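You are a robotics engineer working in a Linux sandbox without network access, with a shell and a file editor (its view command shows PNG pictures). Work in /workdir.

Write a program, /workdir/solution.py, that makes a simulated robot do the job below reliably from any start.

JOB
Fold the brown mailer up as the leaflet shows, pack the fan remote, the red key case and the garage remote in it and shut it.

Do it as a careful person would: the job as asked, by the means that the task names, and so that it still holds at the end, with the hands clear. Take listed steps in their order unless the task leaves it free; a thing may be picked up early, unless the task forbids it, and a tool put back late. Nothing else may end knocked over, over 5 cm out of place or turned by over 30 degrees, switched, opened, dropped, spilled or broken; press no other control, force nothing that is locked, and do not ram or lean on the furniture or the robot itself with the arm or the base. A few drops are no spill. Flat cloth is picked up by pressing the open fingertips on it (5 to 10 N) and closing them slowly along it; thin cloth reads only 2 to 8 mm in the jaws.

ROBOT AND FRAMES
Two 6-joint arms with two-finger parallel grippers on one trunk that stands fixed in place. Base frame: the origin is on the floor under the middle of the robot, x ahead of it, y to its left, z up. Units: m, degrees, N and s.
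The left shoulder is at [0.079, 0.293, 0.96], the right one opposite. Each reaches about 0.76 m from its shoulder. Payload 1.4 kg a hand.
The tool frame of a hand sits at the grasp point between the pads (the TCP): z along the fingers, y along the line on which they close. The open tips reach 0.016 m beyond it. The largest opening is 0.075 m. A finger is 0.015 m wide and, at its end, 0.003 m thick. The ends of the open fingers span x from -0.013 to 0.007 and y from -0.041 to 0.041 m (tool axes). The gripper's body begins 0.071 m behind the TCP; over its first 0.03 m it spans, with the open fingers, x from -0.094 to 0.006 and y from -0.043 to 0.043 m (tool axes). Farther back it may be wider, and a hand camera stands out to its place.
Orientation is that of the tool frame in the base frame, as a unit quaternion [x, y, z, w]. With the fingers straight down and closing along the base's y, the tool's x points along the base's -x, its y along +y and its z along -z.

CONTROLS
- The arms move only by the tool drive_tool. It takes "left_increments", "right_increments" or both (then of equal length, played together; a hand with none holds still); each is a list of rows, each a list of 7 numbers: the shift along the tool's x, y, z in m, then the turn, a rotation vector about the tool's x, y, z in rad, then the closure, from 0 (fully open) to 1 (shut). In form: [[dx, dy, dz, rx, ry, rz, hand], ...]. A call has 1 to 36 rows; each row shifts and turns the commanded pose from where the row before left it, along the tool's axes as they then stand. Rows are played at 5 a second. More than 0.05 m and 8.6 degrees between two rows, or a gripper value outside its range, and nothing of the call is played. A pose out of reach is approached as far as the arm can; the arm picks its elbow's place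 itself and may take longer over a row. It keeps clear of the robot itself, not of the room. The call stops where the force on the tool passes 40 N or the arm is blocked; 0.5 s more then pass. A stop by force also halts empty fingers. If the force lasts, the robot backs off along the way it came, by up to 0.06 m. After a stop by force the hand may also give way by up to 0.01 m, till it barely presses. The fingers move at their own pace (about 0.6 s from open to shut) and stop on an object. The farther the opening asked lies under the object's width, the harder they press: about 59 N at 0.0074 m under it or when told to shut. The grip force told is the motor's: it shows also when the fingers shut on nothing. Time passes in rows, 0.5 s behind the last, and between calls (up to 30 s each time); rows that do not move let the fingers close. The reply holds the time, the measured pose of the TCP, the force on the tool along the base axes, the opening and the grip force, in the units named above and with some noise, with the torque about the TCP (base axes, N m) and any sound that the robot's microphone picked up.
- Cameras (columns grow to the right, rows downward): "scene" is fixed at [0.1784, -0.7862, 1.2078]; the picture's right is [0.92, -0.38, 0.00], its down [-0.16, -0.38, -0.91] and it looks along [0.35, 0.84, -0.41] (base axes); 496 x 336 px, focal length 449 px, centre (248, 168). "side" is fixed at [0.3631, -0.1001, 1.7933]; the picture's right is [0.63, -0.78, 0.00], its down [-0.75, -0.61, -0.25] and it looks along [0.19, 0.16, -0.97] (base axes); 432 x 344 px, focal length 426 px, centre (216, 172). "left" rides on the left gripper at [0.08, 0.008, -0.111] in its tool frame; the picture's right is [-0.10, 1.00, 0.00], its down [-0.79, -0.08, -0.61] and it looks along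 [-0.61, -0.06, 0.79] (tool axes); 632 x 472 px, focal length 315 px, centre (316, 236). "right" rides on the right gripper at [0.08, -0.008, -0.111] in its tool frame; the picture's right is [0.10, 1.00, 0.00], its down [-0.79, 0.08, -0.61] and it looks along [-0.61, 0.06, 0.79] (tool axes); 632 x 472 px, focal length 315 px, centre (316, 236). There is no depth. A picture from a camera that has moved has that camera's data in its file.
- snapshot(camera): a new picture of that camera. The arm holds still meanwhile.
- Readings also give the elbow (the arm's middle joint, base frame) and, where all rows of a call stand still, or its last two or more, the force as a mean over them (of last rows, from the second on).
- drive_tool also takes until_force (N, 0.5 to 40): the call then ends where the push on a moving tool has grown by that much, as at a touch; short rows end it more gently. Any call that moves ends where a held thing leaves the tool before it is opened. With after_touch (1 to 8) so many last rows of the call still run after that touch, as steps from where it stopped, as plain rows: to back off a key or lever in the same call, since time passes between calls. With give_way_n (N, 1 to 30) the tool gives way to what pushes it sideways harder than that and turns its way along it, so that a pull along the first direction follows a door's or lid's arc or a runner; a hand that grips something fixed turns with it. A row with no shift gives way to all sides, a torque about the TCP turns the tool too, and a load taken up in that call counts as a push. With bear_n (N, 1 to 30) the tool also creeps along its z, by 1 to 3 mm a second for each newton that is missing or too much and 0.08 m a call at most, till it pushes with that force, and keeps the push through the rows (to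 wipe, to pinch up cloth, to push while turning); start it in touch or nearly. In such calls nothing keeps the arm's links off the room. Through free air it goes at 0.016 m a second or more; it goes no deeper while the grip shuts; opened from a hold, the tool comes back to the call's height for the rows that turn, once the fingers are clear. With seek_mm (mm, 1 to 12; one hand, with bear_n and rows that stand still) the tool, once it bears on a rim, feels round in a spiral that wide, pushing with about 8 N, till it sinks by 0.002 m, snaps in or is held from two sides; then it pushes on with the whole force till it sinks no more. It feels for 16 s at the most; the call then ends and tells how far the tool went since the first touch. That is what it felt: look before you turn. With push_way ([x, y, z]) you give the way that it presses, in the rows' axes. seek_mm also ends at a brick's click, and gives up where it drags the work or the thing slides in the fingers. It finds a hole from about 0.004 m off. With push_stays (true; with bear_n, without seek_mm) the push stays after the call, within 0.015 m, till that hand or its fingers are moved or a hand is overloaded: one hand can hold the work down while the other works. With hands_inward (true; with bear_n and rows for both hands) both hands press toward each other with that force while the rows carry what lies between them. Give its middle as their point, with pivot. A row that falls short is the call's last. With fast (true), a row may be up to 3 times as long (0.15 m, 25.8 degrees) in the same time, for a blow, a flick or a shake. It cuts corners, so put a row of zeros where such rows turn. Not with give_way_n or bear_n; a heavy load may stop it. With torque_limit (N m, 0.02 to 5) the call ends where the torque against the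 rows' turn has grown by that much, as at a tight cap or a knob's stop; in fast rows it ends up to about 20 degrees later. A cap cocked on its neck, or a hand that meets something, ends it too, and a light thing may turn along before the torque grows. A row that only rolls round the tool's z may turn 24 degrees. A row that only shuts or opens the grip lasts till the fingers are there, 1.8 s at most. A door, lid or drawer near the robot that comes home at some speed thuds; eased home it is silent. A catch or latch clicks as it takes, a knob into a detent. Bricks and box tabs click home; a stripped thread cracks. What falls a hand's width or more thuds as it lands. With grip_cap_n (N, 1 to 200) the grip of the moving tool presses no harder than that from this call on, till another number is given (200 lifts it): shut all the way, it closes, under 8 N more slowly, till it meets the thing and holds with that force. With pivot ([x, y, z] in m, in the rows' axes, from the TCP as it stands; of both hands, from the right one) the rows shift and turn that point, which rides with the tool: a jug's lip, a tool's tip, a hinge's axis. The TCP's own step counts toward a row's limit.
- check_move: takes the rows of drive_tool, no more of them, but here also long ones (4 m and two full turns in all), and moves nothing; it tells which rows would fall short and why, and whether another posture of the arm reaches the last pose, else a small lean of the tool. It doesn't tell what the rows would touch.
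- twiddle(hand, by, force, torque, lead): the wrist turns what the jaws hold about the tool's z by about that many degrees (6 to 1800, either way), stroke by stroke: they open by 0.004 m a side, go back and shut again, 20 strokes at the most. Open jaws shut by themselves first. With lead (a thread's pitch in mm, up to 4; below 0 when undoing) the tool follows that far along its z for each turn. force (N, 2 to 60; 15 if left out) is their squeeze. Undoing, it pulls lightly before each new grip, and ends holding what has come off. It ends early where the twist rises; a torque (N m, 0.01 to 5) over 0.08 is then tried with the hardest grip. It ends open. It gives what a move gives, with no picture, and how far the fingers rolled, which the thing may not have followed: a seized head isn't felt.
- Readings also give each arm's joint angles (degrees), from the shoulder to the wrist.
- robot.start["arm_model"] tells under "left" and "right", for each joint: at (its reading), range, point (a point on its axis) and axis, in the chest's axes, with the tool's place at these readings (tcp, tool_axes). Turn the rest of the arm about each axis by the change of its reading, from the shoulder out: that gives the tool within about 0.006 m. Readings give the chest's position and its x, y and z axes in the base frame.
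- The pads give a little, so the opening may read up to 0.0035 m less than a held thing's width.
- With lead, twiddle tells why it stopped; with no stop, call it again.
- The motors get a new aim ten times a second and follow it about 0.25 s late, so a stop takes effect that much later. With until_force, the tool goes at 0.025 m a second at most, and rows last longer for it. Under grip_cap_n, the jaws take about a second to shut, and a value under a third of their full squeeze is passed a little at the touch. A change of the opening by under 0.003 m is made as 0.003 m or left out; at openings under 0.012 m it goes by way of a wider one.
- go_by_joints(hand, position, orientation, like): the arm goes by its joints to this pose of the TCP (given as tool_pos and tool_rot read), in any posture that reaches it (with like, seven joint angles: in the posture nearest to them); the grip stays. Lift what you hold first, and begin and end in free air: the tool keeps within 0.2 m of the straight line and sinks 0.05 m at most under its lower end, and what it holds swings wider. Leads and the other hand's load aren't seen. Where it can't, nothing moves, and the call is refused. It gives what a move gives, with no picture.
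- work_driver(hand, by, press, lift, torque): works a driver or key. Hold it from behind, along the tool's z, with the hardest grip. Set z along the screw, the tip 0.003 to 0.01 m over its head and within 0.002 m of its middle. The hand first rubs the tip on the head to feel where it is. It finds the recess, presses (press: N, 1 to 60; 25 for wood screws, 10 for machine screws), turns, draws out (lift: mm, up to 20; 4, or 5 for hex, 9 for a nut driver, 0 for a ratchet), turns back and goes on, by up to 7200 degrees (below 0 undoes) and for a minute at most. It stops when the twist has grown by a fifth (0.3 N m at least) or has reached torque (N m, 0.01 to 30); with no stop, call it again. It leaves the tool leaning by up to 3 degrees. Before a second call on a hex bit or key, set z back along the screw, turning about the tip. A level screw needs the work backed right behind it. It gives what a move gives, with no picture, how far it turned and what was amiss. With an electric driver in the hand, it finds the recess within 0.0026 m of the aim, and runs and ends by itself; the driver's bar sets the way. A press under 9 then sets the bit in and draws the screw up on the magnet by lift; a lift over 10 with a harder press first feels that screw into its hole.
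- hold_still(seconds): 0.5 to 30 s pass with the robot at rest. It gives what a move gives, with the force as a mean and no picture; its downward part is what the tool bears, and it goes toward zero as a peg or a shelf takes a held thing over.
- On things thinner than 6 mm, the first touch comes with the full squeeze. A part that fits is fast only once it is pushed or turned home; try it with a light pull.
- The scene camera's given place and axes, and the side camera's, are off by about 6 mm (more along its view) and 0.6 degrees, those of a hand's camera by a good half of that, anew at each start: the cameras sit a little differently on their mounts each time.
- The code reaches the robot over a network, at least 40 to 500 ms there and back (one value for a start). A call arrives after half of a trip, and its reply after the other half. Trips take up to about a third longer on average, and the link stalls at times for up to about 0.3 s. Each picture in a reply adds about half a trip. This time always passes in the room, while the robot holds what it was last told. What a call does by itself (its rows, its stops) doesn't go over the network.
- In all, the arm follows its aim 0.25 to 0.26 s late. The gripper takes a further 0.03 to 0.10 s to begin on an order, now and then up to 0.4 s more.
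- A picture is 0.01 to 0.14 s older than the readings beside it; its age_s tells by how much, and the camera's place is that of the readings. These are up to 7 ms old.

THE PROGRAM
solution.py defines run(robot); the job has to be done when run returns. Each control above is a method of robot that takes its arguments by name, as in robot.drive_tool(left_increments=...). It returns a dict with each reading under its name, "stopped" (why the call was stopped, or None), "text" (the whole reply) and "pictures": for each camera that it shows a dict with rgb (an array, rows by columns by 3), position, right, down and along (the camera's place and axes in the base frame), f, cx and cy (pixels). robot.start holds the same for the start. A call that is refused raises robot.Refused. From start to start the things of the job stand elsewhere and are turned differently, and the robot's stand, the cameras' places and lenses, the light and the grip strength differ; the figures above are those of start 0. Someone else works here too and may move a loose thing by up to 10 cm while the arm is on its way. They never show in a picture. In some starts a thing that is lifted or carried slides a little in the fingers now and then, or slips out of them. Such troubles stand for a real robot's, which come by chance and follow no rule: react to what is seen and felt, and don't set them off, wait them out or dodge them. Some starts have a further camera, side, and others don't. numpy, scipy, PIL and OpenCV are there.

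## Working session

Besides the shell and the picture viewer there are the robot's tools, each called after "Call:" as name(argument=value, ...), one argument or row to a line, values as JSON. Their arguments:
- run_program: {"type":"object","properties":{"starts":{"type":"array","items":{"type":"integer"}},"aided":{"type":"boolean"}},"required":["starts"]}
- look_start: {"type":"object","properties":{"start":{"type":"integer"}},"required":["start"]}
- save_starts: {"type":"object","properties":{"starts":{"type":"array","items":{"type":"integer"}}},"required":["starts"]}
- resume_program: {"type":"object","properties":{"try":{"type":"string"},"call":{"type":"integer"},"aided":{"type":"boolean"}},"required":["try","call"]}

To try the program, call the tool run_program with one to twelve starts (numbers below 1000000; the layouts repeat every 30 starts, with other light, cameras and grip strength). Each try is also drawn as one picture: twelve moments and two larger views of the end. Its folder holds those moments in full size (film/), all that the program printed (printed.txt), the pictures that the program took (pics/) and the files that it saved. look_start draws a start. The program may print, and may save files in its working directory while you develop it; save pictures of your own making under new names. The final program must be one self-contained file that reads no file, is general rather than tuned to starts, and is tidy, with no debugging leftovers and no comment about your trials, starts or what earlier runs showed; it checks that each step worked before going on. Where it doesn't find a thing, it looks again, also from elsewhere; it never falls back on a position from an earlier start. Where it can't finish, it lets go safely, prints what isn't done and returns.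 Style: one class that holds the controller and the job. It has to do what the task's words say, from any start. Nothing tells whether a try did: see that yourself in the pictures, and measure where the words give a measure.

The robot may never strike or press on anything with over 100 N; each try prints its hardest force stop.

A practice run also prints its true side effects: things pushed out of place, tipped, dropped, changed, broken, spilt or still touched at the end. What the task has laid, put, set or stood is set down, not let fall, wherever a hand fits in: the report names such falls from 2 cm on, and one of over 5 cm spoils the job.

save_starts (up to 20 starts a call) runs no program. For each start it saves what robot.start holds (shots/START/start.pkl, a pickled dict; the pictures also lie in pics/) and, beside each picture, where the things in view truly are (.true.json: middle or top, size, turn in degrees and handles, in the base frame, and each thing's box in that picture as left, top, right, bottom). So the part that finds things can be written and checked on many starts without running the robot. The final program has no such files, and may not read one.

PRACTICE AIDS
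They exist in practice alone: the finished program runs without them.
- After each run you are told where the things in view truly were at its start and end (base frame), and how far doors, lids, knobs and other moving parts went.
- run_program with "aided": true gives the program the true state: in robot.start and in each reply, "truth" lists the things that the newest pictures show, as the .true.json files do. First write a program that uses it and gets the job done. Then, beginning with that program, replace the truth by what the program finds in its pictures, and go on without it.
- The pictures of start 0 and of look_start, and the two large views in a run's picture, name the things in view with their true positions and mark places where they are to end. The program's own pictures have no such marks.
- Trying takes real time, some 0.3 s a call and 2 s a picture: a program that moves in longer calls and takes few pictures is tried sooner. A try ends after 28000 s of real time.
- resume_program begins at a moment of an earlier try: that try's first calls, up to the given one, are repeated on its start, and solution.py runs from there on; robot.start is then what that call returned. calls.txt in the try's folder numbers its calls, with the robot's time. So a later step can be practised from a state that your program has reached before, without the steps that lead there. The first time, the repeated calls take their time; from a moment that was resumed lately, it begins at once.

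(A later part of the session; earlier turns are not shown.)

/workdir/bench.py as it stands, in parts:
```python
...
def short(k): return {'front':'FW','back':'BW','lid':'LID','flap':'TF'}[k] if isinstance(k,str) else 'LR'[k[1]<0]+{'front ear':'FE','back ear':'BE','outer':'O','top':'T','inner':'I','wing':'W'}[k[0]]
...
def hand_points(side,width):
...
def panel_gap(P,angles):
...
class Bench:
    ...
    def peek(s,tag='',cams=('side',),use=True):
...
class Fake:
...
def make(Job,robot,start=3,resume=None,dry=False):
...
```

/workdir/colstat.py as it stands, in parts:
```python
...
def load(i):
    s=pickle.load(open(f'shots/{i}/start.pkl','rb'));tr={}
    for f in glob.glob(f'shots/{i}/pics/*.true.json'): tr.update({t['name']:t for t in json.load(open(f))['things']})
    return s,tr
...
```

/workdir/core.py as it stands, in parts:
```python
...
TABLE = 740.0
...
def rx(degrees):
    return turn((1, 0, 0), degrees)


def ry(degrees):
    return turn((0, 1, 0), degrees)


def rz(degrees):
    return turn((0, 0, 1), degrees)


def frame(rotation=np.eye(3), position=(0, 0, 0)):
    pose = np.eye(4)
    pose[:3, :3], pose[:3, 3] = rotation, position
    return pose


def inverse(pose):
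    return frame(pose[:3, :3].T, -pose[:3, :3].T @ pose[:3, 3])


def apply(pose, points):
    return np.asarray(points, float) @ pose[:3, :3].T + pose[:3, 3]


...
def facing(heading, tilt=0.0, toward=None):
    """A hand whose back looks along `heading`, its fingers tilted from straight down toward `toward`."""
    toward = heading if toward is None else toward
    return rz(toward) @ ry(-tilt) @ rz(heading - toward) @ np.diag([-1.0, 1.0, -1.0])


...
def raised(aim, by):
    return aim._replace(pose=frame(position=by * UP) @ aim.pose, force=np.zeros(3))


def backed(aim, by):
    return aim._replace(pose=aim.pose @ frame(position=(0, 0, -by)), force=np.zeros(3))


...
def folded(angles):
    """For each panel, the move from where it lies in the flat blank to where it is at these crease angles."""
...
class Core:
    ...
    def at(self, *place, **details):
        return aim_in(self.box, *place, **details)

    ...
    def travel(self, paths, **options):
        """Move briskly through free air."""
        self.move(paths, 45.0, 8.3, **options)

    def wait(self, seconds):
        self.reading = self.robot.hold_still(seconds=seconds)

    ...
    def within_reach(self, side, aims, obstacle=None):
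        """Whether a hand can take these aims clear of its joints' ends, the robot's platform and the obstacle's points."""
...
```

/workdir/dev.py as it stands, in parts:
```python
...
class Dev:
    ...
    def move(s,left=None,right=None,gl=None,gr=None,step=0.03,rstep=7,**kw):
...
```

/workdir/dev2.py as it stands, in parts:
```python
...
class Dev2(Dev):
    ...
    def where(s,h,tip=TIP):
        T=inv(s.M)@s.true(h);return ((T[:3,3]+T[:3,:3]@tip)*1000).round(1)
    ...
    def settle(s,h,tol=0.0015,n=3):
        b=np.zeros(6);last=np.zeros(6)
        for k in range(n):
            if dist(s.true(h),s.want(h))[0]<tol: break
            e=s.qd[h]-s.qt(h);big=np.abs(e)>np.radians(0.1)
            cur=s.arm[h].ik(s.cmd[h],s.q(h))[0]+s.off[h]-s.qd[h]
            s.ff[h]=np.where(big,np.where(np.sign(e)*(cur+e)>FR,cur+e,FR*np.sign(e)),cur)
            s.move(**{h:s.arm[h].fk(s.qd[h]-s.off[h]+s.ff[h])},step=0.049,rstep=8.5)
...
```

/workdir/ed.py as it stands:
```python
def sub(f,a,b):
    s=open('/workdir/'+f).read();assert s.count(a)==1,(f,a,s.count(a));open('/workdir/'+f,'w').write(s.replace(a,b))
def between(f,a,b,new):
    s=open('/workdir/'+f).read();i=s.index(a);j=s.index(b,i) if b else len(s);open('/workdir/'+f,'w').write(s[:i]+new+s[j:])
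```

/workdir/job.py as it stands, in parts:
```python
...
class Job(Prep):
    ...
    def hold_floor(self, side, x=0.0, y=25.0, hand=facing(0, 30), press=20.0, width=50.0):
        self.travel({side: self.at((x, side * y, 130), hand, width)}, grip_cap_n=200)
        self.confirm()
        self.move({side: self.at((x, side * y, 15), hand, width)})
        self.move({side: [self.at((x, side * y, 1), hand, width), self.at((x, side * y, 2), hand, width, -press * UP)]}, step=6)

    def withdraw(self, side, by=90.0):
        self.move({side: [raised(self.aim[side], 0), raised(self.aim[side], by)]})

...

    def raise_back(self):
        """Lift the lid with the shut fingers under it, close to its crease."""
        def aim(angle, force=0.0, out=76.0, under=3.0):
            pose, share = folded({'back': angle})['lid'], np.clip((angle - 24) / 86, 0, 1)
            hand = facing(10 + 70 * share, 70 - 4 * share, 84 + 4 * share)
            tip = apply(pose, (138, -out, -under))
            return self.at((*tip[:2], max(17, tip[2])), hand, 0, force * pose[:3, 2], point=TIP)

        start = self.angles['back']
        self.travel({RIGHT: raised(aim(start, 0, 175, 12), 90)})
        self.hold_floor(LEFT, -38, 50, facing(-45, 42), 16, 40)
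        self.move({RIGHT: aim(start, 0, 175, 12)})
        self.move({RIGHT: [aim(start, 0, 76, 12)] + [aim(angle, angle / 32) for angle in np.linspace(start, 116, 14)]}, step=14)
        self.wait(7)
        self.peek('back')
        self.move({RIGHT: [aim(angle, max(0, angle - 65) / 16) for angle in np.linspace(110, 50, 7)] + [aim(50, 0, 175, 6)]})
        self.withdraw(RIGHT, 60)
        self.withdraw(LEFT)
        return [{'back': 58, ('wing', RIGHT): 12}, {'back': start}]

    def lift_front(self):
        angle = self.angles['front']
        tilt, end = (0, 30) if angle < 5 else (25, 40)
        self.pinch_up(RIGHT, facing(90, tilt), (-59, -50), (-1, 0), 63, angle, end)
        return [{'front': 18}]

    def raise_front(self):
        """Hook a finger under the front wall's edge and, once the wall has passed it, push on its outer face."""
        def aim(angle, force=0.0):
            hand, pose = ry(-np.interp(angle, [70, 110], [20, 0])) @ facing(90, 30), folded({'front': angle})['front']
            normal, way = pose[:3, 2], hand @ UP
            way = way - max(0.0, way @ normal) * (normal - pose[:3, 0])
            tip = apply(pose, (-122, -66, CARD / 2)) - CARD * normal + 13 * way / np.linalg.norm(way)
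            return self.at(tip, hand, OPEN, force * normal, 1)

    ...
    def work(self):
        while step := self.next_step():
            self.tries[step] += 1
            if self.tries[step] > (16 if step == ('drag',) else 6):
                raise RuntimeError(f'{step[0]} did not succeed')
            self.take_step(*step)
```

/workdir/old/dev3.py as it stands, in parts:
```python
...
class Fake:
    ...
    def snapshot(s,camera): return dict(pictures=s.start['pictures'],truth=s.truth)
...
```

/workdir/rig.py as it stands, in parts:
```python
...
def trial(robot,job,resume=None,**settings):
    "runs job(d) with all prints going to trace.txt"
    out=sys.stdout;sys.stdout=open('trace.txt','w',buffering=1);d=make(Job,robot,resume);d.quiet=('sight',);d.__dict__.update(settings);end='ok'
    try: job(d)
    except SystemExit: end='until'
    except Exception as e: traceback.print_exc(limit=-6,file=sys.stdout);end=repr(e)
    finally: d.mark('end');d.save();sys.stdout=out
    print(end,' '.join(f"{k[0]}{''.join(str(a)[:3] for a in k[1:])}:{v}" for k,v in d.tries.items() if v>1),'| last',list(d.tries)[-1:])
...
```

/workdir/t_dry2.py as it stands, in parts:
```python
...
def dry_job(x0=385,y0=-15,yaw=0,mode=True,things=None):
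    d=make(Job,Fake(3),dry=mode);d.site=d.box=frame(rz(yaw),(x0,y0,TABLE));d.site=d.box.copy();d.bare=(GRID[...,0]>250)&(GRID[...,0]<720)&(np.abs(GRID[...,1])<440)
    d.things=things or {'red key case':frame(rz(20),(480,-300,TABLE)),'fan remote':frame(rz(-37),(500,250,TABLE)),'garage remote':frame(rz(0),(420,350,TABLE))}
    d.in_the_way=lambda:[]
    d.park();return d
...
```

View /workdir/v/a.png

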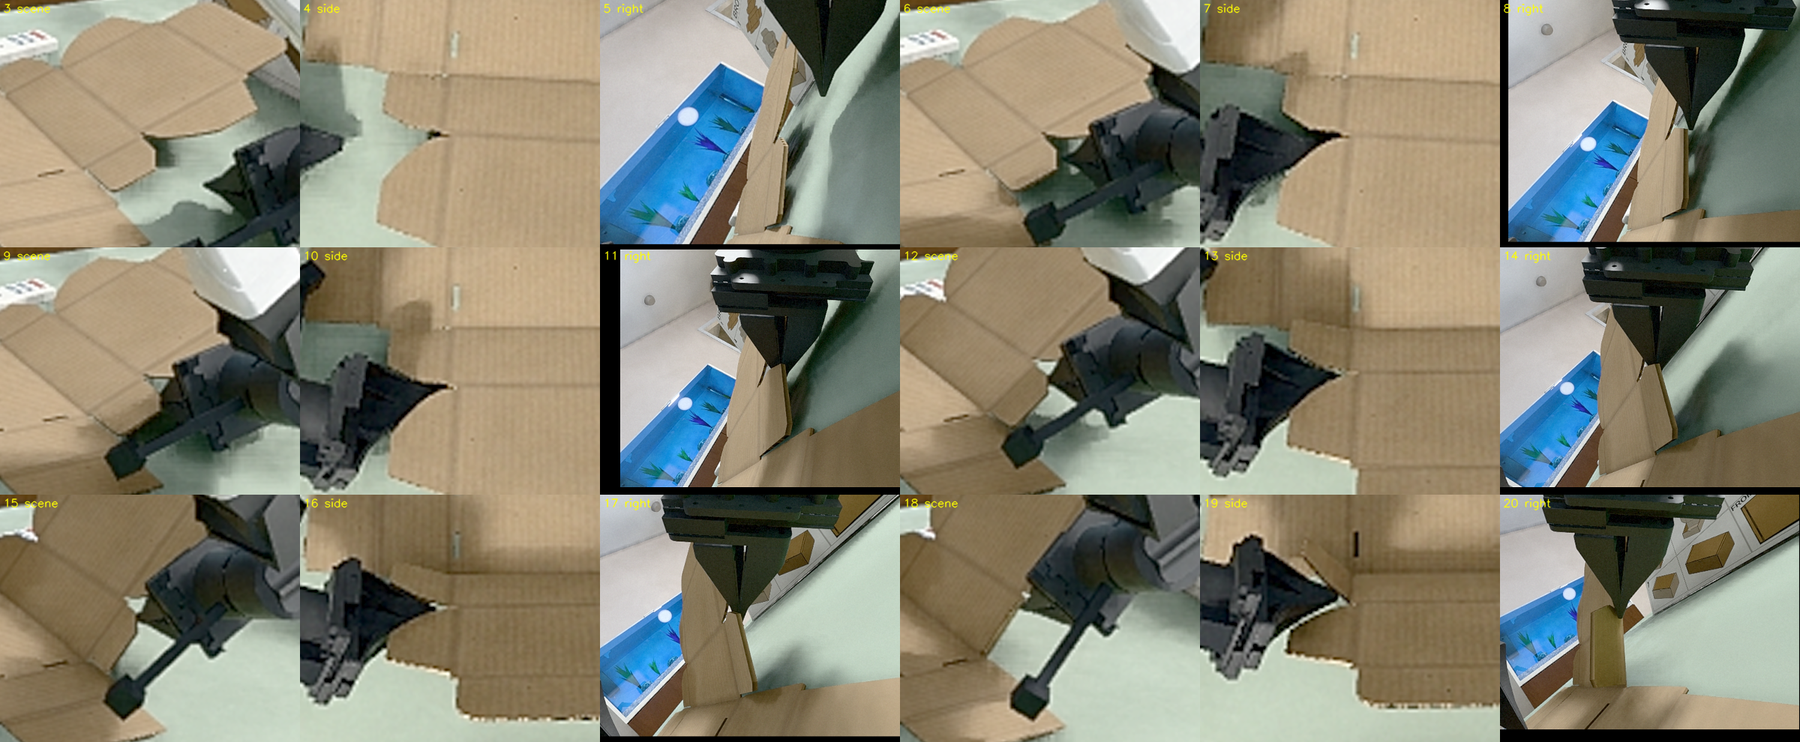

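```bash
cd /workdir; cat t_dry2.py t_range2.py; sed -n 70,200p bench.py | grep -n "class Fake" -A22; cat > t_pad.py <<'E'
from rig import *
import itertools
st=pickle.load(open('shots/3/start.pkl','rb'))
d=make(Job,Fake(st),dry=True)
res=[]
for X,tilt,dip,roll,z in itertools.product((150,165,180),(95,105,115),(10,15,20),(0,10,20),(10,14,18)):
    hand=ry(90-roll)@facing(90,tilt)@rx(-dip)
    if hand[2,2]>(ry(90-roll)@facing(90,tilt))[2,2]: hand=ry(90-roll)@facing(90,tilt)@rx(dip);sg=1
    else: sg=-1
    fing=-np.sign(hand[2,1])
    gaps=[];tab=[]
    for th in (18,24):
      for out in (66,85,105,125):
        d.box=np.eye(4);tip=apply(folded({'back':th})['lid'],(X,-66,0));tip[2]=z
        way=hand[:,2]*[1,1,0];tip=tip-(out-66)*way/way[1]
        a=d.at(tip,hand,72,finger=fing);P,N=hand_points(-1,72);P=apply(a.pose,P)
        g=panel_gap(P,{'back':th});gaps.append(min(v.min() for v in g.values()));tab.append(P[:,2].min())
    ok=0
    for x0,y0,yaw in ((385,-15,0),(398,-15,0),(410,-15,4),(420,-15,0),(430,-15,0),(430,0,5),(375,-35,-6)):
        d.box=frame(rz(yaw),(x0,y0,TABLE));tip=apply(folded({'back':20})['lid'],(X,-66,0));tip[2]=z
        ok=ok*10+(1+d.within_reach(-1,[d.at(tip,hand,72,finger=fing),d.at(tip-90*way/way[1],hand,72,finger=fing)]))
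    res.append((min(min(gaps),min(tab)),X,tilt,dip,roll,z,round(min(gaps),1),round(min(tab),1),ok,sg,fing))
for r in sorted(res,reverse=True)[:30]: print(*r[1:])
E
python3 t_pad.py
```

```text
from rig import *
import io,contextlib
def dry_job(x0=385,y0=-15,yaw=0,mode=True,things=None):
    d=make(Job,Fake(3),dry=mode);d.site=d.box=frame(rz(yaw),(x0,y0,TABLE));d.site=d.box.copy();d.bare=(GRID[...,0]>250)&(GRID[...,0]<720)&(np.abs(GRID[...,1])<440)
    d.things=things or {'red key case':frame(rz(20),(480,-300,TABLE)),'fan remote':frame(rz(-37),(500,250,TABLE)),'garage remote':frame(rz(0),(420,350,TABLE))}
    d.in_the_way=lambda:[]
    d.park();return d
if __name__=='__main__':
    d=dry_job(*eval(sys.argv[1]));d.quiet=('.',);d.work()
from t_dry2 import *
import re
for a in eval(sys.argv[1]):
    f=io.StringIO()
    with contextlib.redirect_stdout(f):
        d=dry_job(*a);d.quiet=('.',);d.next_step0=d.next_step
        import job;oh=job.offset_between
        try: d.work()
        except Exception as e: print('EXC',e)
    out=[]
    for part in f.getvalue().split('== ')[1:]:
        w={}
        for k,v in re.findall(r'(STOOD|UNREACH|LIMIT|PLATFORM|HANDS|TABLE) (-?\d+)',part): w[k]=min(w.get(k,99),int(v))
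        if w: out.append(part.split(' call')[0][3:].replace(' ','')+':'+','.join(f'{k[0]}{v}' for k,v in w.items()))
    print(a,' '.join(out),re.findall('EXC.*',f.getvalue()))
46:class Fake:
47-    "offline stand-in: goes exactly where it is told"
48-    def __init__(s,start=3):
49-        s.start=pickle.load(open(f'/workdir/shots/{start}/start.pkl','rb'));s.r=dict(s.start,stopped=None,text='')
50-        s.T={h:frame(Rotation.from_quat(s.r[HAND[h]+'_tool_rot']).as_matrix(),1000*np.array(s.r[HAND[h]+'_tool_pos'])) for h in SIDES}
51-    def drive_tool(s,**k):
52-        for h,n in HAND.items():
53-            for row in k.get(n+'_increments',[]):
54-                assert np.linalg.norm(row[:3])<0.05 and np.linalg.norm(row[3:6])<np.radians(8.6),row
55-                s.T[h]=s.T[h]@frame(spin(row[3:6]),1000*np.array(row[:3]));s.r[n+'_grip_width']=0.075*(1-row[6]) if k.get('grip_cap_n',200)>100 else s.r[n+'_grip_width']
56-            s.r[n+'_tool_pos']=s.T[h][:3,3]/1000;s.r[n+'_tool_rot']=Rotation.from_matrix(s.T[h][:3,:3]).as_quat()
57-        return dict(s.r)
58-    def hold_still(s,**k): return dict(s.r)
59-def make(Job,robot,start=3,resume=None,dry=False):
60-    class B(Bench,Job):
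61-        def __init__(s): pass
62-        def base_init(s,r): Job.__init__(s,r)
63-    b=B();b.dry=dry
64-    b.begin(robot,start,resume)
65-    if dry: b.settle=lambda *a,**k:None;b.true_pose=lambda h,j=None:b.aim[h].pose
66-    if dry and not resume: b.box=frame(position=(400,0,TABLE))
67-    return b
68-def go(d,paths,**k):Traceback (most recent call last):
  File "/workdir/t_pad.py", line 4, in <module>
    d=make(Job,Fake(st),dry=True)
               ~~~~^^^^
  File "/workdir/bench.py", line 118, in __init__
    s.start=pickle.load(open(f'/workdir/shots/{start}/start.pkl','rb'));s.r=dict(s.start,stopped=None,text='')
                        ~~~~^^^^^^^^^^^^^^^^^^^^^^^^^^^^^^^^^^^^^^^^^^
OSError: [Errno 36] File name too long: "/workdir/shots/{'stopped': None, 'text': 't: 0.0\\nleft_tool_pos: [0.3161, 0.1072, 0.9795]\\nleft_tool_rot: [0.002, 1.0, 0.001, 0.002]\\nleft_force: [1.4, 0.4, 0.0]\\nleft_ft_torque: [0.01, -0.01, -0.04]\\nleft_grip_width: 0.0751\\nleft_grasp_force: 0.1\\nleft_joint angles: [32.8, 18.6, 0.0, 82.9, 78.4, 90.2, 32.6]\\nleft_elbow: [0.1478, 0.2432, 1.2099]\\nright_tool_pos: [0.3134, -0.1126, 0.9525]\\nright_tool_rot: [-0.002, 1.0, 0.009, 0.002]\\nright_force: [0.7, -0.5, -0.1]\\nright_ft_torque: [0.03, -0.01, 0.02]\\nright_grip_width: 0.0751\\nright_grasp_force: 0.0\\nright_joint angles: [31.9, 17.0, 0.0, 91.2, 71.0, 89.3, 31.7]\\nright_elbow: [0.142, -0.2488, 1.2119]\\nchest position: [-0.0001, -0.0001, 0.9601]\\nchest axes: [[1.0, 0.0, 0.0], [0.0, 1.0, 0.0], [0.0, 0.0, 1.0]]', 't': 0.0, 'left_tool_pos': [0.3161, 0.1072, 0.9795], 'left_tool_rot': [0.002, 1.0, 0.001, 0.002], 'left_force': [1.4, 0.4, 0.0], 'left_ft_torque': [0.01, -0.01, -0.04], 'left_grip_width': 0.0751, 'left_grasp_force': 0.1, 'left_joint angles': [32.8, 18.6, 0.0, 82.9, 78.4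, 90.2, 32.6], 'left_elbow': [0.1478, 0.2432, 1.2099], 'right_tool_pos': [0.3134, -0.1126, 0.9525], 'right_tool_rot': [-0.002, 1.0, 0.009, 0.002], 'right_force': [0.7, -0.5, -0.1], 'right_ft_torque': [0.03, -0.01, 0.02], 'right_grip_width': 0.0751, 'right_grasp_force': 0.0, 'right_joint angles': [31.9, 17.0, 0.0, 91.2, 71.0, 89.3, 31.7], 'right_elbow': [0.142, -0.2488, 1.2119], 'chest position': [-0.0001, -0.0001, 0.9601], 'chest axes': [[1.0, 0.0, 0.0], [0.0, 1.0, 0.0], [0.0, 0.0, 1.0]], 'pictures': {'scene': {'position': array([ 0. , -0.9,  1.2]), 'right': array([ 0.9, -0.4,  0. ]), 'down': array([-0.2, -0.4, -0.9]), 'along': array([ 0.4,  0.8, -0.4]), 'f': 451.5, 'cx': 248.0, 'cy': 168.0, 'age_s': 0.091, 'rgb': array([[[174, 177, 173],\n        [158, 163, 159],\n        [159, 164, 160],\n        ...,\n        [166, 151, 138],\n        [169, 154, 140],\n        [168, 153, 140]],\n\n       [[161, 165, 161],\n        [160, 164, 161],\n        [162, 167, 163],\n        ...,\n        [168, 153, 139],\n        [168, 153, 139],\n        [165, 152, 138]],\n\n       [[163, 168, 164],\n        [161, 166, 162],\n        [163, 169, 164],\n        ...,\n        [168, 153, 139],\n        [167, 152, 139],\n        [165, 152, 139]],\n\n       ...,\n\n       [[ 12,  12,  11],\n        [ 13,  14,  13],\n        [ 14,  15,  14],\n        ...,\n        [117, 138, 124],\n        [122, 142, 130],\n        [122, 143, 130]],\n\n       [[ 12,  12,  11],\n        [ 13,  13,  13],\n        [ 13,  13,  13],\n        ...,\n        [115, 136, 123],\n        [118, 140, 126],\n        [119, 141, 128]],\n\n       [[ 12,  12,  11],\n        [ 11,  12,  10],\n        [ 12,  13,  12],\n        ...,\n        [115, 137, 123],\n        [116, 138, 124],\n        [117, 139, 124]]], shape=(336, 496, 3), dtype=uint8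)}, 'right': {'position': array([ 0.2, -0.1,  1.1]), 'right': array([-0.1,  1. ,  0. ]), 'down': array([0.8, 0.1, 0.6]), 'along': array([ 0.6,  0.1, -0.8]), 'f': 314.6, 'cx': 316.0, 'cy': 236.0, 'age_s': 0.09, 'rgb': array([[[118, 102,  62],\n        [112, 100,  58],\n        [112, 100,  57],\n        ...,\n        [103,  89,  49],\n        [102,  90,  50],\n        [101,  88,  48]],\n\n       [[114,  98,  58],\n        [112,  99,  58],\n        [114, 100,  60],\n        ...,\n        [104,  90,  49],\n        [104,  90,  51],\n        [104,  90,  53]],\n\n       [[116, 101,  61],\n        [116, 100,  61],\n        [116,  99,  62],\n        ...,\n        [104,  90,  49],\n        [104,  90,  51],\n        [106,  91,  54]],\n\n       ...,\n\n       [[ 74,  60,  33],\n        [ 73,  56,  32],\n        [ 68,  53,  29],\n        ...,\n        [ 90,  89,  82],\n        [186, 185, 178],\n        [221, 218, 213]],\n\n       [[ 75,  56,  31],\n        [ 70,  52,  29],\n        [ 66,  52,  27],\n        ...,\n        [194, 194, 188],\n        [224, 222, 216],\n        [116, 116, 111]],\n\n       [[ 79,  63,  35],\n        [ 78,  62,  35],\n        [ 72,  57,  31],\n        ...,\n        [187, 188, 180],\n        [ 99,  99,  92],\n        [ 17,  19,  10]]], shape=(472, 632, 3), dtype=uint8)}, 'left': {'position': array([0.2, 0.1, 1.1]), 'right': array([0.1, 1. , 0. ]), 'down': array([ 0.8, -0.1,  0.6]), 'along': array([ 0.6, -0.1, -0.8]), 'f': 314.6, 'cx': 316.0, 'cy': 236.0, 'age_s': 0.066, 'rgb': array([[[142, 123,  76],\n        [135, 117,  69],\n        [131, 114,  65],\n        ...,\n        [119, 104,  57],\n        [118, 104,  57],\n        [120, 105,  60]],\n\n       [[136, 119,  71],\n        [134, 117,  70],\n        [132, 116,  68],\n        ...,\n        [119, 104,  59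],\n        [120, 105,  59],\n        [121, 106,  60]],\n\n       [[133, 115,  70],\n        [132, 115,  69],\n        [133, 115,  68],\n        ...,\n        [119, 103,  59],\n        [122, 106,  62],\n        [123, 108,  63]],\n\n       ...,\n\n       [[146, 131,  96],\n        [148, 131,  97],\n        [148, 133,  98],\n        ...,\n        [247, 233, 207],\n        [248, 233, 208],\n        [247, 233, 207]],\n\n       [[149, 134,  98],\n        [149, 133,  98],\n        [149, 134,  99],\n        ...,\n        [248, 234, 209],\n        [248, 234, 208],\n        [247, 233, 208]],\n\n       [[151, 135,  99],\n        [151, 135,  99],\n        [154, 138, 102],\n        ...,\n        [246, 232, 208],\n        [246, 232, 208],\n        [247, 233, 207]]], shape=(472, 632, 3), dtype=uint8)}, 'side': {'position': array([ 0.7, -0. ,  1.8]), 'right': array([-0.,  1.,  0.]), 'down': array([ 1. ,  0. , -0.3]), 'along': array([-0.3, -0. , -1. ]), 'f': 403.1, 'cx': 216.0, 'cy': 172.0, 'age_s': 0.069, 'rgb': array([[[194, 170, 110],\n        [202, 176, 115],\n        [202, 176, 112],\n        ...,\n        [151, 149, 139],\n        [153, 153, 143],\n        [153, 151, 143]],\n\n       [[200, 176, 116],\n        [203, 177, 116],\n        [203, 176, 114],\n        ...,\n        [158, 154, 145],\n        [153, 151, 142],\n        [158, 155, 145]],\n\n       [[201, 176, 115],\n        [205, 179, 119],\n        [204, 180, 120],\n        ...,\n        [158, 155, 147],\n        [152, 151, 142],\n        [154, 152, 142]],\n\n       ...,\n\n       [[219, 239, 207],\n        [217, 235, 205],\n        [217, 236, 207],\n        ...,\n        [152, 165, 156],\n        [153, 167, 160],\n        [155, 170, 162]],\n\n       [[220, 240, 208],\n        [218, 238, 208],\n        [217, 237, 208],\n        ...,\n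        [145, 158, 148],\n        [151, 166, 155],\n        [158, 171, 163]],\n\n       [[219, 240, 208],\n        [217, 239, 208],\n        [216, 238, 207],\n        ...,\n        [140, 152, 140],\n        [146, 156, 146],\n        [152, 164, 157]]], shape=(344, 432, 3), dtype=uint8)}}, 'arm_model': {'left': {'at': [32.84, 18.63, 0.0, 82.9, 78.38, 90.21, 32.59], 'range': [[-148.0, 173.0], [-88.0, 118.0], [0.0, 0.0], [2.0, 175.0], [-88.0, 88.0], [2.0, 178.0], [-118.0, 118.0]], 'point': [[0.06, 0.3, -0.0409], [0.0768, 0.2891, 0.0], [0.0768, 0.2891, 0.0], [0.1476, 0.2434, 0.2502], [0.3594, 0.1067, 0.26], [0.3927, 0.0853, 0.1861], [0.3596, 0.1068, 0.1507]], 'axis': [[0.0, 0.0, -1.0], [0.5422, 0.8402, 0.0], [0.0, 0.0, 0.0], [0.5422, 0.8402, 0.0], [0.5422, 0.8402, 0.0], [0.8402, -0.5422, 0.0016], [-0.0033, -0.0022, 1.0]], 'slides': [False, False, False, False, False, False, False], 'tcp': [0.3161, 0.1073, 0.0196], 'tool_axes': [[-1.0, 0.0043, -0.0033], [0.0042, 1.0, 0.0022], [0.0033, 0.0022, -1.0]]}, 'right': {'at': [31.88, 16.99, 0.0, 91.23, 71.04, 89.27, 31.69], 'range': [[-148.0, 173.0], [-88.0, 118.0], [0.0, 0.0], [2.0, 175.0], [-88.0, 88.0], [2.0, 178.0], [-118.0, 118.0]], 'point': [[0.06, -0.3, -0.0409], [0.077, -0.2894, 0.0], [0.077, -0.2894, 0.0], [0.1425, -0.2487, 0.2525], [0.356, -0.1158, 0.2329], [0.3904, -0.0945, 0.1594], [0.357, -0.1147, 0.1236]], 'axis': [[0.0, 0.0, 1.0], [-0.5282, 0.8491, 0.0], [0.0, 0.0, 0.0], [-0.5282, 0.8491, 0.0], [-0.5282, 0.8491, 0.0], [-0.8491, -0.5281, -0.0129], [0.0043, 0.0176, -0.9998]], 'slides': [False, False, False, False, False, False, False], 'tcp': [0.3135, -0.1126, -0.0076], 'tool_axes': [[-1.0, -0.0034, -0.0043], [-0.0034, 0.9998, 0.0176], [0.0043, 0.0176, -0.9998]]}}}/start.pkl"
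```

```bash
cd /workdir && sed -i 's/Fake(st)/Fake(3)/' t_pad.py && python3 t_pad.py 2>&1 | cut -c1-200
```

```text
180 95 15 10 10 6.0 4.5 2212112 1 -1.0
180 95 10 20 18 4.2 4.9 2212212 1 -1.0
180 95 10 10 18 4.2 5.7 2211112 1 -1.0
165 95 15 10 10 4.0 4.5 2212212 1 -1.0
180 95 15 0 10 3.9 6.0 2211112 1 -1.0
180 95 15 20 10 5.9 3.4 2222212 1 -1.0
180 105 10 10 18 4.0 3.3 2222222 1 -1.0
180 105 10 0 14 3.8 3.1 2222222 1 -1.0
180 95 10 0 14 6.0 3.1 2111112 1 -1.0
165 95 10 0 14 3.9 3.1 2211112 1 -1.0
165 95 15 0 10 2.8 6.0 2211112 1 -1.0
180 105 15 0 10 2.7 6.0 2222222 1 -1.0
180 105 15 20 14 3.1 2.7 2222222 1 -1.0
180 105 15 10 14 2.6 6.1 2222222 1 -1.0
165 105 10 0 14 2.4 3.1 2222222 1 -1.0
150 95 10 0 14 2.3 3.1 2212112 1 -1.0
180 95 10 0 18 2.2 7.1 2111112 1 -1.0
180 95 15 10 14 2.1 8.5 2212112 1 -1.0
180 105 15 10 10 6.1 2.1 2222222 1 -1.0
165 105 15 10 10 4.3 2.1 2222222 1 -1.0
150 105 15 10 10 3.2 2.1 2222222 1 -1.0
180 95 15 20 14 2.1 7.4 2222212 1 -1.0
150 95 15 0 10 2.0 6.0 2212112 1 -1.0
165 95 10 10 18 2.0 5.7 2212212 1 -1.0
150 95 15 10 10 1.9 4.5 2222212 1 -1.0
180 115 10 0 14 1.7 3.1 2222222 1 -1.0
180 95 10 10 14 8.0 1.7 2211112 1 -1.0
165 95 10 10 14 5.6 1.7 2212212 1 -1.0
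150 95 10 10 14 3.3 1.7 2212212 1 -1.0
180 115 15 10 14 1.6 3.8 2222222 1 -1.0
```

```bash
cd /workdir && python3 - <<'E'
from ed import *
between('job.py','    def raise_back','    def lift_front','''    def raise_back(self):
        """Slip the lower finger under the wing and the lid, and swing them up with it."""
        def aim(angle, force=0.0, back=0.0, width=None):
            along, tilt, dip, wide = (np.interp(angle, [24, 60, 100], values)
                                      for values in ((178, 156, 138), (105, 85, 68), (15, 10, 2), (72, 50, 30)))
            pose, hand = folded({'back': angle})['lid'], ry(98 - angle) @ facing(90, tilt) @ rx(dip)
            tip = apply(pose, (along, -64, -1.5))
            return backed(self.at(tip, hand, width or wide, force * pose[:3, 2], -1), back) if back else self.at(tip, hand, width or wide, force * pose[:3, 2], -1)

        def under(out):
            hand = ry(78) @ facing(90, 105) @ rx(15)
            return self.at((186 - out / 4, -out, 16), hand, 72, finger=-1)

        start = self.angles['back']
        self.travel({RIGHT: raised(under(170), 90)})
        self.hold_floor(LEFT, -38, 50, facing(-45, 42), 16, 40)
        self.move({RIGHT: under(170)})
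        self.settle(RIGHT)
        self.move({RIGHT: [under(85)] + [aim(angle, angle / 32) for angle in np.linspace(start, 118, 14)]}, step=14)
        self.wait(7)
        self.peek('back')
        self.move({RIGHT: [aim(angle, max(0, angle - 65) / 16) for angle in np.linspace(110, 50, 7)] + [backed(aim(48), 100)]})
        self.withdraw(RIGHT, 60)
        self.withdraw(LEFT)
        return [{'back': 58}, {'back': start}]

''')
sub('job.py',"            return backed(self.at(tip, hand, width or wide, force * pose[:3, 2], -1), back) if back else self.at(tip, hand, width or wide, force * pose[:3, 2], -1)\n","")
sub('job.py',"            tip = apply(pose, (along, -64, -1.5))\n","            return self.at(apply(pose, (along, -64, -1.5)), hand, width, force * pose[:3, 2], -1)\n")
sub('job.py',"def aim(angle, force=0.0, back=0.0, width=None):\n            along, tilt, dip, wide = (np.interp(angle, [24, 60, 100], values)\n  ","def aim(angle, force=0.0):\n            along, tilt, dip, width = (np.interp(angle, [24, 60, 100], values)\n   ")
E
cat > t_one.py <<'E'
"t_one.py step 'angles' '[(x0,y0,yaw)]' [touch]"
from t_dry2 import *
for p in eval(sys.argv[3]):
    d=dry_job(*p,sys.argv[4] if len(sys.argv)>4 else True);d.quiet=('.',);d.angles.update(eval(sys.argv[2]));print(p);eval('d.'+sys.argv[1])
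E
python3 t_one.py "raise_back()" "{'back':20}" "[(398,-15,0),(385,-15,0),(428,-15,0),(430,0,6),(372,-30,-7)]" | cut -c1-200
```

```text
(398, -15, 0)
(385, -15, 0)
  WARN 5 STOOD -1 left
(428, -15, 0)
(430, 0, 6)
(372, -30, -7)
```

```bash
cd /workdir && python3 - <<'E'
from t_dry2 import *
d=dry_job(398,-15,0)
for args in [(-38,50,facing(-45,42),40),(-32,45,facing(0,40),50),(-30,55,facing(-70,45),50),(-20,60,facing(-90,45),60),(-15,70,facing(-90,50),60)]:
    a=d.at((args[0],args[1],2),args[2],args[3]);P,N=hand_points(1,args[3]);P=apply(inverse(d.box)@a.pose,P)
    for lid in (0,10,20):
        g=panel_gap(P,{'back':110,'lid':lid});print(args[:2],lid,{(k if isinstance(k,str) else short(k)):(round(v.min()),N[v.argmin()]) for k,v in g.items() if k in('back','lid','flap',('wing',1),('back ear',1))})
E
cat > solution.py <<'E'
import sys; sys.path.insert(0,'/workdir')
from rig import *
def run(robot): trial(robot,lambda d:d.work(),('076_start3','06'),peeks=2,until=lambda d,s:s[0]=='raise_back')
E
```

```text
(-38, 50) 0 {'back': (44, 'fing+1'), 'lid': (8, 'plate'), 'flap': (19, 'plate'), 'LBE': (49, 'fing+1'), 'LW': (13, 'plate')}
(-38, 50) 10 {'back': (44, 'fing+1'), 'lid': (3, 'plate'), 'flap': (6, 'plate'), 'LBE': (49, 'fing+1'), 'LW': (2, 'plate')}
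(-38, 50) 20 {'back': (44, 'fing+1'), 'lid': (0, 'plate'), 'flap': (0, 'plate'), 'LBE': (49, 'fing+1'), 'LW': (0, 'plate')}
(-32, 45) 0 {'back': (59, 'fing-1'), 'lid': (23, 'plate'), 'flap': (33, 'plate'), 'LBE': (60, 'fing+1'), 'LW': (23, 'plate')}
(-32, 45) 10 {'back': (59, 'fing-1'), 'lid': (8, 'plate'), 'flap': (13, 'plate'), 'LBE': (60, 'fing+1'), 'LW': (8, 'plate')}
(-32, 45) 20 {'back': (59, 'fing-1'), 'lid': (4, 'plate'), 'flap': (4, 'plate'), 'LBE': (60, 'fing+1'), 'LW': (4, 'plate')}
(-30, 55) 0 {'back': (27, 'fing+1'), 'lid': (-1, 'fing+1'), 'flap': (16, 'plate'), 'LBE': (31, 'fing+1'), 'LW': (0, 'plate')}
(-30, 55) 10 {'back': (27, 'fing+1'), 'lid': (0, 'fing+1'), 'flap': (6, 'plate'), 'LBE': (31, 'fing+1'), 'LW': (0, 'plate')}
(-30, 55) 20 {'back': (27, 'fing+1'), 'lid': (0, 'fing+1'), 'flap': (2, 'plate'), 'LBE': (31, 'fing+1'), 'LW': (-1, 'plate')}
(-20, 60) 0 {'back': (6, 'fing+1'), 'lid': (-1, 'fing+1'), 'flap': (15, 'plate'), 'LBE': (2, 'fing+1'), 'LW': (-1, 'plate')}
(-20, 60) 10 {'back': (6, 'fing+1'), 'lid': (-1, 'plate'), 'flap': (6, 'plate'), 'LBE': (2, 'fing+1'), 'LW': (-1, 'plate')}
(-20, 60) 20 {'back': (6, 'fing+1'), 'lid': (-1, 'fing+1'), 'flap': (2, 'plate'), 'LBE': (2, 'fing+1'), 'LW': (-1, 'plate')}
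(-15, 70) 0 {'back': (3, 'fing+1'), 'lid': (-1, 'fing+1'), 'flap': (26, 'plate'), 'LBE': (-1, 'fing+1'), 'LW': (-1, 'motor')}
(-15, 70) 10 {'back': (3, 'fing+1'), 'lid': (-1, 'fing+1'), 'flap': (21, 'plate'), 'LBE': (-1, 'fing+1'), 'LW': (-1, 'motor')}
(-15, 70) 20 {'back': (3, 'fing+1'), 'lid': (1, 'plate'), 'flap': (16, 'plate'), 'LBE': (-1, 'fing+1'), 'LW': (-1, 'plate')}
```

Call:
resume_program(
  try="076_start3",
  call=141,
  aided=true,
)

```text
start 3: the program ran to its end; ended at 260 s after 23 calls; force stops 0; side effects: none; picture: runs/078_start3/film.png
truly, at the start (base frame, m): brown mailer middle [0.422, -0.046, 0.741], turned -88.0 degrees; fan remote middle [0.529, 0.18, 0.748], turned -78.0 degrees; brown mailer inside top [0.426, -0.046, 0.743], turned -88.0 degrees; red key case middle [0.342, -0.4, 0.748], turned 69.0 degrees; garage remote middle [0.316, 0.246, 0.748], turned 164.0 degrees; brown mailer right front ear middle [0.337, -0.165, 0.741], turned to -0.0 degrees (shut 90.0, open 0.0); brown mailer front wall middle [0.332, -0.049, 0.741], turned to 0.0 degrees (shut 90.0, open 0.0); brown mailer left front ear middle [0.328, 0.067, 0.741], turned to -0.0 degrees (shut 90.0, open 0.0); brown mailer right outer wall middle [0.427, -0.171, 0.741], turned to -0.0 degrees (shut 90.0, open 0.0); brown mailer right wall top middle [0.428, -0.206, 0.741], turned to 0.0 degrees (shut 90.0, open 0.0); brown mailer left wall top middle [0.416, 0.114, 0.741], turned to 0.0 degrees (shut 90.0, open 0.0); brown mailer left outer wall middle [0.417, 0.079, 0.741], turned to -0.0 degrees (shut 90.0, open 0.0); brown mailer left inner wall middle [0.415, 0.148, 0.741], turned to 0.0 degrees (shut 90.0, open 0.0); brown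 mailer right inner wall middle [0.429, -0.24, 0.741], turned to 0.0 degrees (shut 90.0, open 0.0); brown mailer right back ear middle [0.515, -0.159, 0.741], turned to 0.0 degrees (shut 90.0, open 0.0); brown mailer back wall middle [0.513, -0.042, 0.741], turned to -0.0 degrees (shut 90.0, open 0.0)
truly, at the end (base frame, m): brown mailer middle [0.404, -0.016, 0.741], turned -92.0 degrees; fan remote middle [0.529, 0.18, 0.748], turned -78.0 degrees; brown mailer inside top [0.408, -0.016, 0.743], turned -92.0 degrees; red key case middle [0.342, -0.4, 0.748], turned 69.0 degrees; garage remote middle [0.316, 0.246, 0.748], turned 164.0 degrees; brown mailer right inner wall middle [0.398, -0.21, 0.742], turned to 0.0 degrees (shut 90.0, open 0.0); brown mailer right wall top middle [0.399, -0.175, 0.742], turned to 0.3 degrees (shut 90.0, open 0.0); brown mailer left inner wall middle [0.411, 0.178, 0.742], turned to -0.0 degrees (shut 90.0, open 0.0); brown mailer right front ear middle [0.312, -0.129, 0.742], turned to 0.4 degrees (shut 90.0, open 0.0); brown mailer right outer wall middle [0.4, -0.141, 0.742], turned to 0.0 degrees (shut 90.0, open 0.0); brown mailer left wall top middle [0.41, 0.144, 0.742], turned to 0.1 degrees (shut 90.0, open 0.0); brown mailer left front ear middle [0.319, 0.103, 0.742], turned to 0.1 degrees (shut 90.0, open 0.0); brown mailer right lid wing middle [0.519, -0.125, 0.847], turned to 1.5 degrees (shut 90.0, open 0.0); brown mailer left outer wall middle [0.408, 0.109, 0.742], turned to 0.1 degrees (shut 90.0, open 0.0); brown mailer right back ear middle [0.473, -0.134, 0.768], turned to 3.1 degrees (shut 90.0, open 0.0); brown mailer left back ear middle [0.482, 0.098, 0.768], turned to 0.8 degrees (shut 90.0, open 0.0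)
truly, parts that move: brown mailer right front ear turns from 90 (shut) to 0 (open) degrees: -0 at the start, -0 to 0.4 on the way, 0.4 at the end; brown mailer front wall turns from 90 (shut) to 0 (open) degrees: 0 at the start, 0 to 0.1 on the way, 0.1 at the end; brown mailer left front ear turns from 90 (shut) to 0 (open) degrees: -0 at the start, -0 to 0.1 on the way, 0.1 at the end; brown mailer right outer wall turns from 90 (shut) to 0 (open) degrees: -0 at the start, -0 to -0 on the way, 0 at the end; brown mailer right wall top turns from 90 (shut) to 0 (open) degrees: 0 at the start, 0 to 0.3 on the way, 0.3 at the end; brown mailer left wall top turns from 90 (shut) to 0 (open) degrees: 0 at the start, 0 to 0.1 on the way, 0.1 at the end; brown mailer left outer wall turns from 90 (shut) to 0 (open) degrees: -0 at the start, -0 to 0.1 on the way, 0.1 at the end; brown mailer left inner wall turns from 90 (shut) to 0 (open) degrees: 0 at the start, 0 to 0 on the way, -0 at the end
until lift_back:4 raise_back:2 | last [('raise_back',)]
```

```bash
cd /workdir && cat runs/078_start3/trace.txt
```

```text
== 07 raise_back call 141 t 0 real 0
  156 . [3] back: BW113 RW7 d[ 2. -1.] 0 tilt 0
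  164 [5] t258 q550 [407. -17.] -2 RBE3 | err [0.8 0.7] 0.0
== end call 164 t 258.0 real 54
```

```bash
cd /workdir && grep -h -B2 -A3 "click" runs/04[5-9]*/printed.txt runs/06*/printed.txt runs/07*/printed.txt | cut -c1-220 | head -60; grep -c . runs/076_start23/calls.txt; sed -n '380,392p;477,482p' runs/076_start23/calls.txt | cut -c1-200
```

```text
  [14] L off t 450.8 FW86 BW24 RFE90 RBE3 RO90 RT97 RI63 | ([0.425, -0.025, 0.741], 4.0, 0)
  [16] off t 454.4 FW77 BW24 RFE88 RBE3 RO84 RT51 RI64 | ([0.428, -0.011, 0.742], 4.0, 0)
== mark clicked call 256
--
   tip [ 27.3 -90.6  21.5]
  [7] 16 10N t 426.7 FW89 BW24 RFE90 RBE3 RO90 RT70 RI110 | ([0.435, -0.017, 0.741], 7.0, 0)
  ! 235 heard: click, click
    r tip [-44.6 -89.3  73. ] err [-3.2  0.2  5.7] [-0.6  0.7 -0.1] F [-12.2  -2.1  27.3] w 9.2 6.6
   tip [ 26.1 -89.9  18.8]
  [8] 14 15N t 430.1 FW89 BW24 RFE90 RBE3 RO90 RT80 RI100 | ([0.436, -0.017, 0.742], 7.0, 0)
--
    press 0 13.3 0.5  [15]  t 486.8 BW90 LFE104 LBE92 LO1 RFE90 RO90 RT80 RI100 | ([0.414, -0.033, 0.741], 0.0, 0)
    r tip [-35.8 -90.4  68.2] err [-2.4 -0.9 -0.1] [ 0.2 -0.1  0.1] F [-0.7 -1.7  3.5] w 13.3 0.5
  ! 242 heard: click, click
    press 8 13.3 0.2  [17]  t 489.2 BW90 LFE104 LBE92 LO1 RFE90 RO90 RT81 RI99 | ([0.414, -0.033, 0.741], 0.0, 0)
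    r tip [-37.5 -89.4  66.1] err [-4.1  0.1 -0.1] [0.4 0.  0. ] F [-1.6 -1.4 11.8] w 13.3 0.2
  [18] rolled t 489.2 BW90 LFE104 LBE92 LO1 RFE90 RO90 RT81 RI99 | ([0.414, -0.033, 0.741], 0.0, 0)
--
    tilted 9.2 9.1  [9]  t 578.8 BW90 LFE90 LBE90 LO90 LT70 LI110 RFE90 RO90 RT90 RI90 | ([0.42, -0.04, 0.742], -4.0, 0)
    l tip [-35.5  90.7  70.7] err [-6.5 -0.2 -3.5] [ 0.6  0.9 -0.5] F [-3.2  1.3  1.9] w 9.2 9.1
  ! 300 heard: click, click
    press 12 9.2 9.2  [11]  t 581.5 BW90 LFE90 LBE90 LO90 LT81 LI100 RFE90 RO90 RT90 RI90 | ([0.42, -0.04, 0.741], -4.0, 0)
    l tip [-34.5  90.4  65.3] err [-9.2  0.9 -0.9] [ 1.3  1.4 -0.1] F [-7.8  2.8 17.6] w 9.2 9.2
  [12] rolled t 584.1 BW90 LFE90 LBE90 LO90 LT85 LI95 RFE90 RO90 RT90 RI90 | ([0.42, -0.04, 0.741], -4.0, 0)
559
380 591.2 s drive_tool
381 593.0 s drive_tool
382 593.3 s snapshot
383 595.0 s drive_tool
384 595.1 s snapshot
385 596.7 s drive_tool
386 596.8 s snapshot
387 598.9 s drive_tool
388 599.0 s snapshot
389 603.0 s drive_tool
390 606.3 s drive_tool
391 609.1 s drive_tool
392 609.3 s snapshot
477 736.2 s drive_tool
478 738.0 s drive_tool
479 739.8 s drive_tool
480 739.9 s snapshot
481 741.7 s drive_tool
482 741.8 s snapshot
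```

View /workdir/runs/076_start23/film.png

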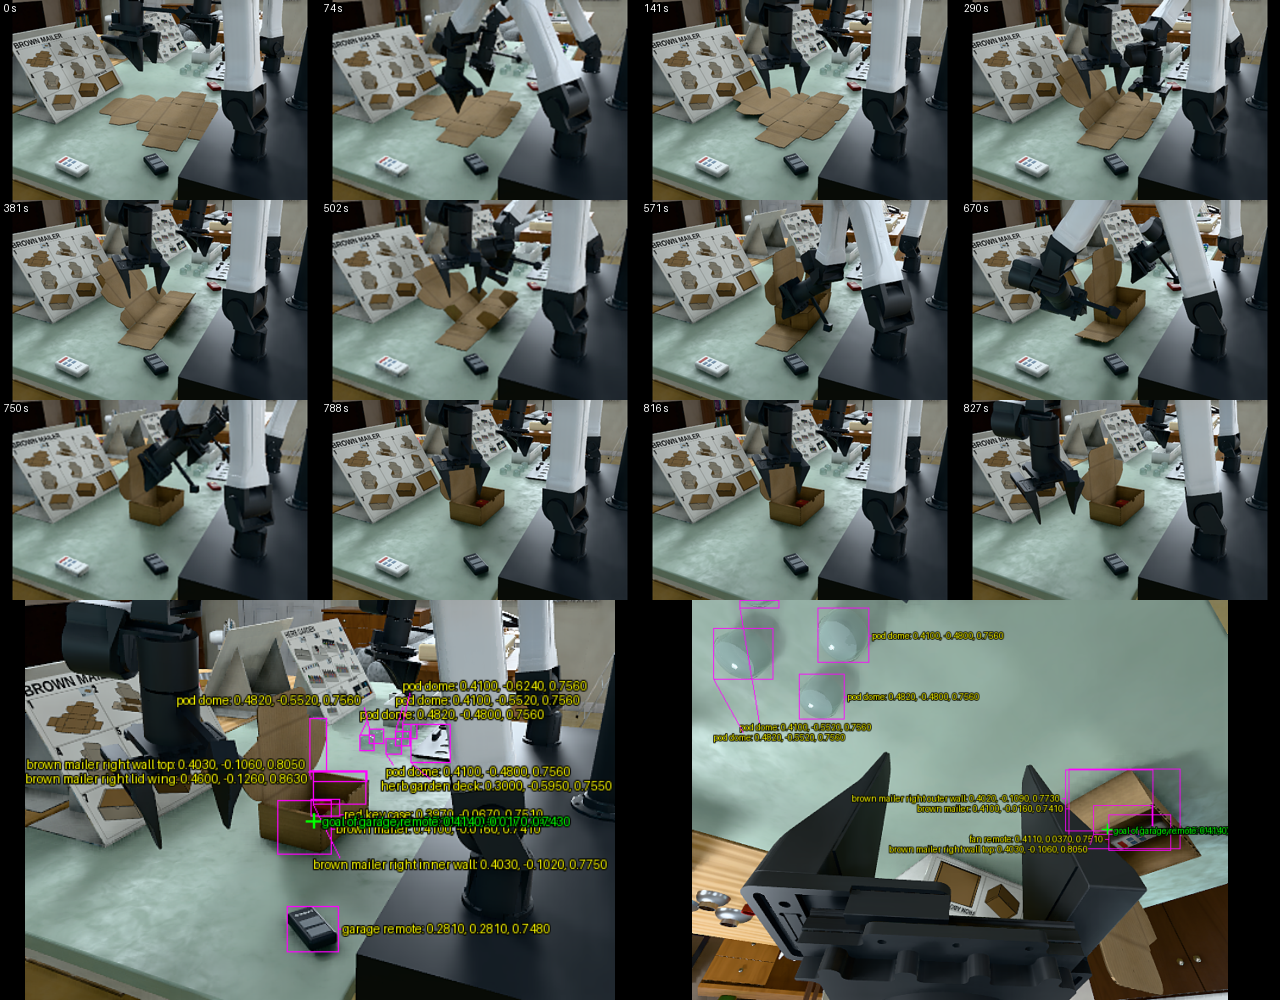

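```bash
cd /workdir; cat > solution.py <<'E'
import sys; sys.path.insert(0,'/workdir')
from rig import *
def job(self):
    side=RIGHT
    self.angles[('top',side)]=0;self.angles[('inner',side)]=0;self.angles['front']=self.angles['back']=0
    def aim(h,press=0): return self.at((0,side*86,h),facing(-90*side,66),0,-press*UP,point=(5,0,-6))
    self.peek('start')
    self.travel({side:aim(110)});self.move({side:aim(72)});self.settle(side)
    for p in (4,8,12,18,26):
        self.move({side:[aim(66,p)]*3},step=4);self.peek(f'{p} {self.where(side)}')
    self.robot.snapshot(camera='left');self.robot.snapshot(camera='right')
    self.withdraw(side);self.peek('off')
def run(robot): trial(robot,job,('076_start23','17'),peeks=2)
E
```

```text
(no output)
```

Call:
resume_program(
  try="076_start23",
  call=395,
  aided=true,
)

```text
start 23: the program ran to its end; ended at 629 s after 27 calls; force stops 0; side effects: none; picture: runs/079_start23/film.png
truly, at the start (base frame, m): brown mailer middle [0.328, -0.022, 0.741], turned -85.0 degrees; fan remote middle [0.474, 0.376, 0.748], turned -97.0 degrees; brown mailer inside top [0.332, -0.021, 0.743], turned -85.0 degrees; red key case middle [0.285, -0.339, 0.748], turned -145.0 degrees; garage remote middle [0.281, 0.281, 0.748], turned 52.0 degrees; brown mailer front wall middle [0.238, -0.03, 0.741], turned to 0.0 degrees (shut 90.0, open 0.0); brown mailer left inner wall middle [0.311, 0.172, 0.741], turned to 0.0 degrees (shut 90.0, open 0.0); brown mailer right front ear middle [0.249, -0.145, 0.741], turned to -0.0 degrees (shut 90.0, open 0.0); brown mailer left wall top middle [0.314, 0.138, 0.741], turned to 0.0 degrees (shut 90.0, open 0.0); brown mailer right outer wall middle [0.339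, -0.146, 0.741], turned to -0.0 degrees (shut 90.0, open 0.0); brown mailer left outer wall middle [0.317, 0.103, 0.741], turned to -0.0 degrees (shut 90.0, open 0.0); brown mailer right wall top middle [0.342, -0.181, 0.741], turned to 0.0 degrees (shut 90.0, open 0.0); brown mailer left back ear middle [0.406, 0.102, 0.741], turned to 0.0 degrees (shut 90.0, open 0.0); brown mailer left front ear middle [0.229, 0.086, 0.741], turned to -0.0 degrees (shut 90.0, open 0.0); brown mailer right inner wall middle [0.345, -0.215, 0.741], turned to 0.0 degrees (shut 90.0, open 0.0); brown mailer back wall middle [0.418, -0.014, 0.741], turned to -0.0 degrees (shut 90.0, open 0.0)
truly, at the end (base frame, m): brown mailer middle [0.393, 0.007, 0.741], turned -85.0 degrees; fan remote middle [0.474, 0.376, 0.748], turned -97.0 degrees; brown mailer inside top [0.397, 0.007, 0.743], turned -85.0 degrees; red key case middle [0.285, -0.339, 0.748], turned -145.0 degrees; garage remote middle [0.281, 0.281, 0.748], turned 52.0 degrees; brown mailer right lid wing middle [0.463, -0.092, 0.863], turned to 5.7 degrees (shut 90.0, open 0.0); brown mailer right wall top middle [0.401, -0.083, 0.804], turned to 92.9 degrees (shut 90.0, open 0.0); brown mailer lid middle [0.456, 0.013, 0.862], turned to 0.1 degrees (shut 90.0, open 0.0); brown mailer tuck flap middle [0.459, 0.013, 0.947], turned to -0.6 degrees (shut 90.0, open 0.0); brown mailer right inner wall middle [0.401, -0.079, 0.773], turned to 86.4 degrees (shut 90.0, open 0.0); brown mailer right back ear middle [0.435, -0.08, 0.773], turned to 89.5 degrees (shut 90.0, open 0.0); brown mailer front wall middle [0.333, 0.001, 0.773], turned to 88.4 degrees (shut 90.0, open 0.0); brown mailer back wall middle [0.453, 0.013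, 0.773], turned to 87.8 degrees (shut 90.0, open 0.0); brown mailer left lid wing middle [0.446, 0.118, 0.863], turned to 0.2 degrees (shut 90.0, open 0.0); brown mailer left inner wall middle [0.375, 0.2, 0.742], turned to 0.1 degrees (shut 90.0, open 0.0); brown mailer left wall top middle [0.378, 0.166, 0.742], turned to 0.2 degrees (shut 90.0, open 0.0)
truly, parts that move: brown mailer front wall turns from 90 (shut) to 0 (open) degrees: 0 at the start, 0 to 106.6 on the way, 88.4 at the end; brown mailer left inner wall turns from 90 (shut) to 0 (open) degrees: 0 at the start, 0 to 0.2 on the way, 0.1 at the end; brown mailer right front ear turns from 90 (shut) to 0 (open) degrees: -0 at the start, -0 to 156.7 on the way, 89.5 at the end; brown mailer left wall top turns from 90 (shut) to 0 (open) degrees: 0 at the start, 0 to 0.4 on the way, 0.2 at the end; brown mailer right outer wall turns from 90 (shut) to 0 (open) degrees: -0 at the start, -3.5 to 103.4 on the way, 89.6 at the end; brown mailer left outer wall turns from 90 (shut) to 0 (open) degrees: -0 at the start, -0 to 1 on the way, 0.4 at the end; brown mailer right wall top turns from 90 (shut) to 0 (open) degrees: 0 at the start, -0.7 to 98.4 on the way, 92.9 at the end; brown mailer left back ear turns from 90 (shut) to 0 (open) degrees: 0 at the start, 0 to 142.2 on the way, 82.9 at the end
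ok drag:2 lift_back:3 raise_back:3 lift_front:2 | last [('lift_side', 1)]
```

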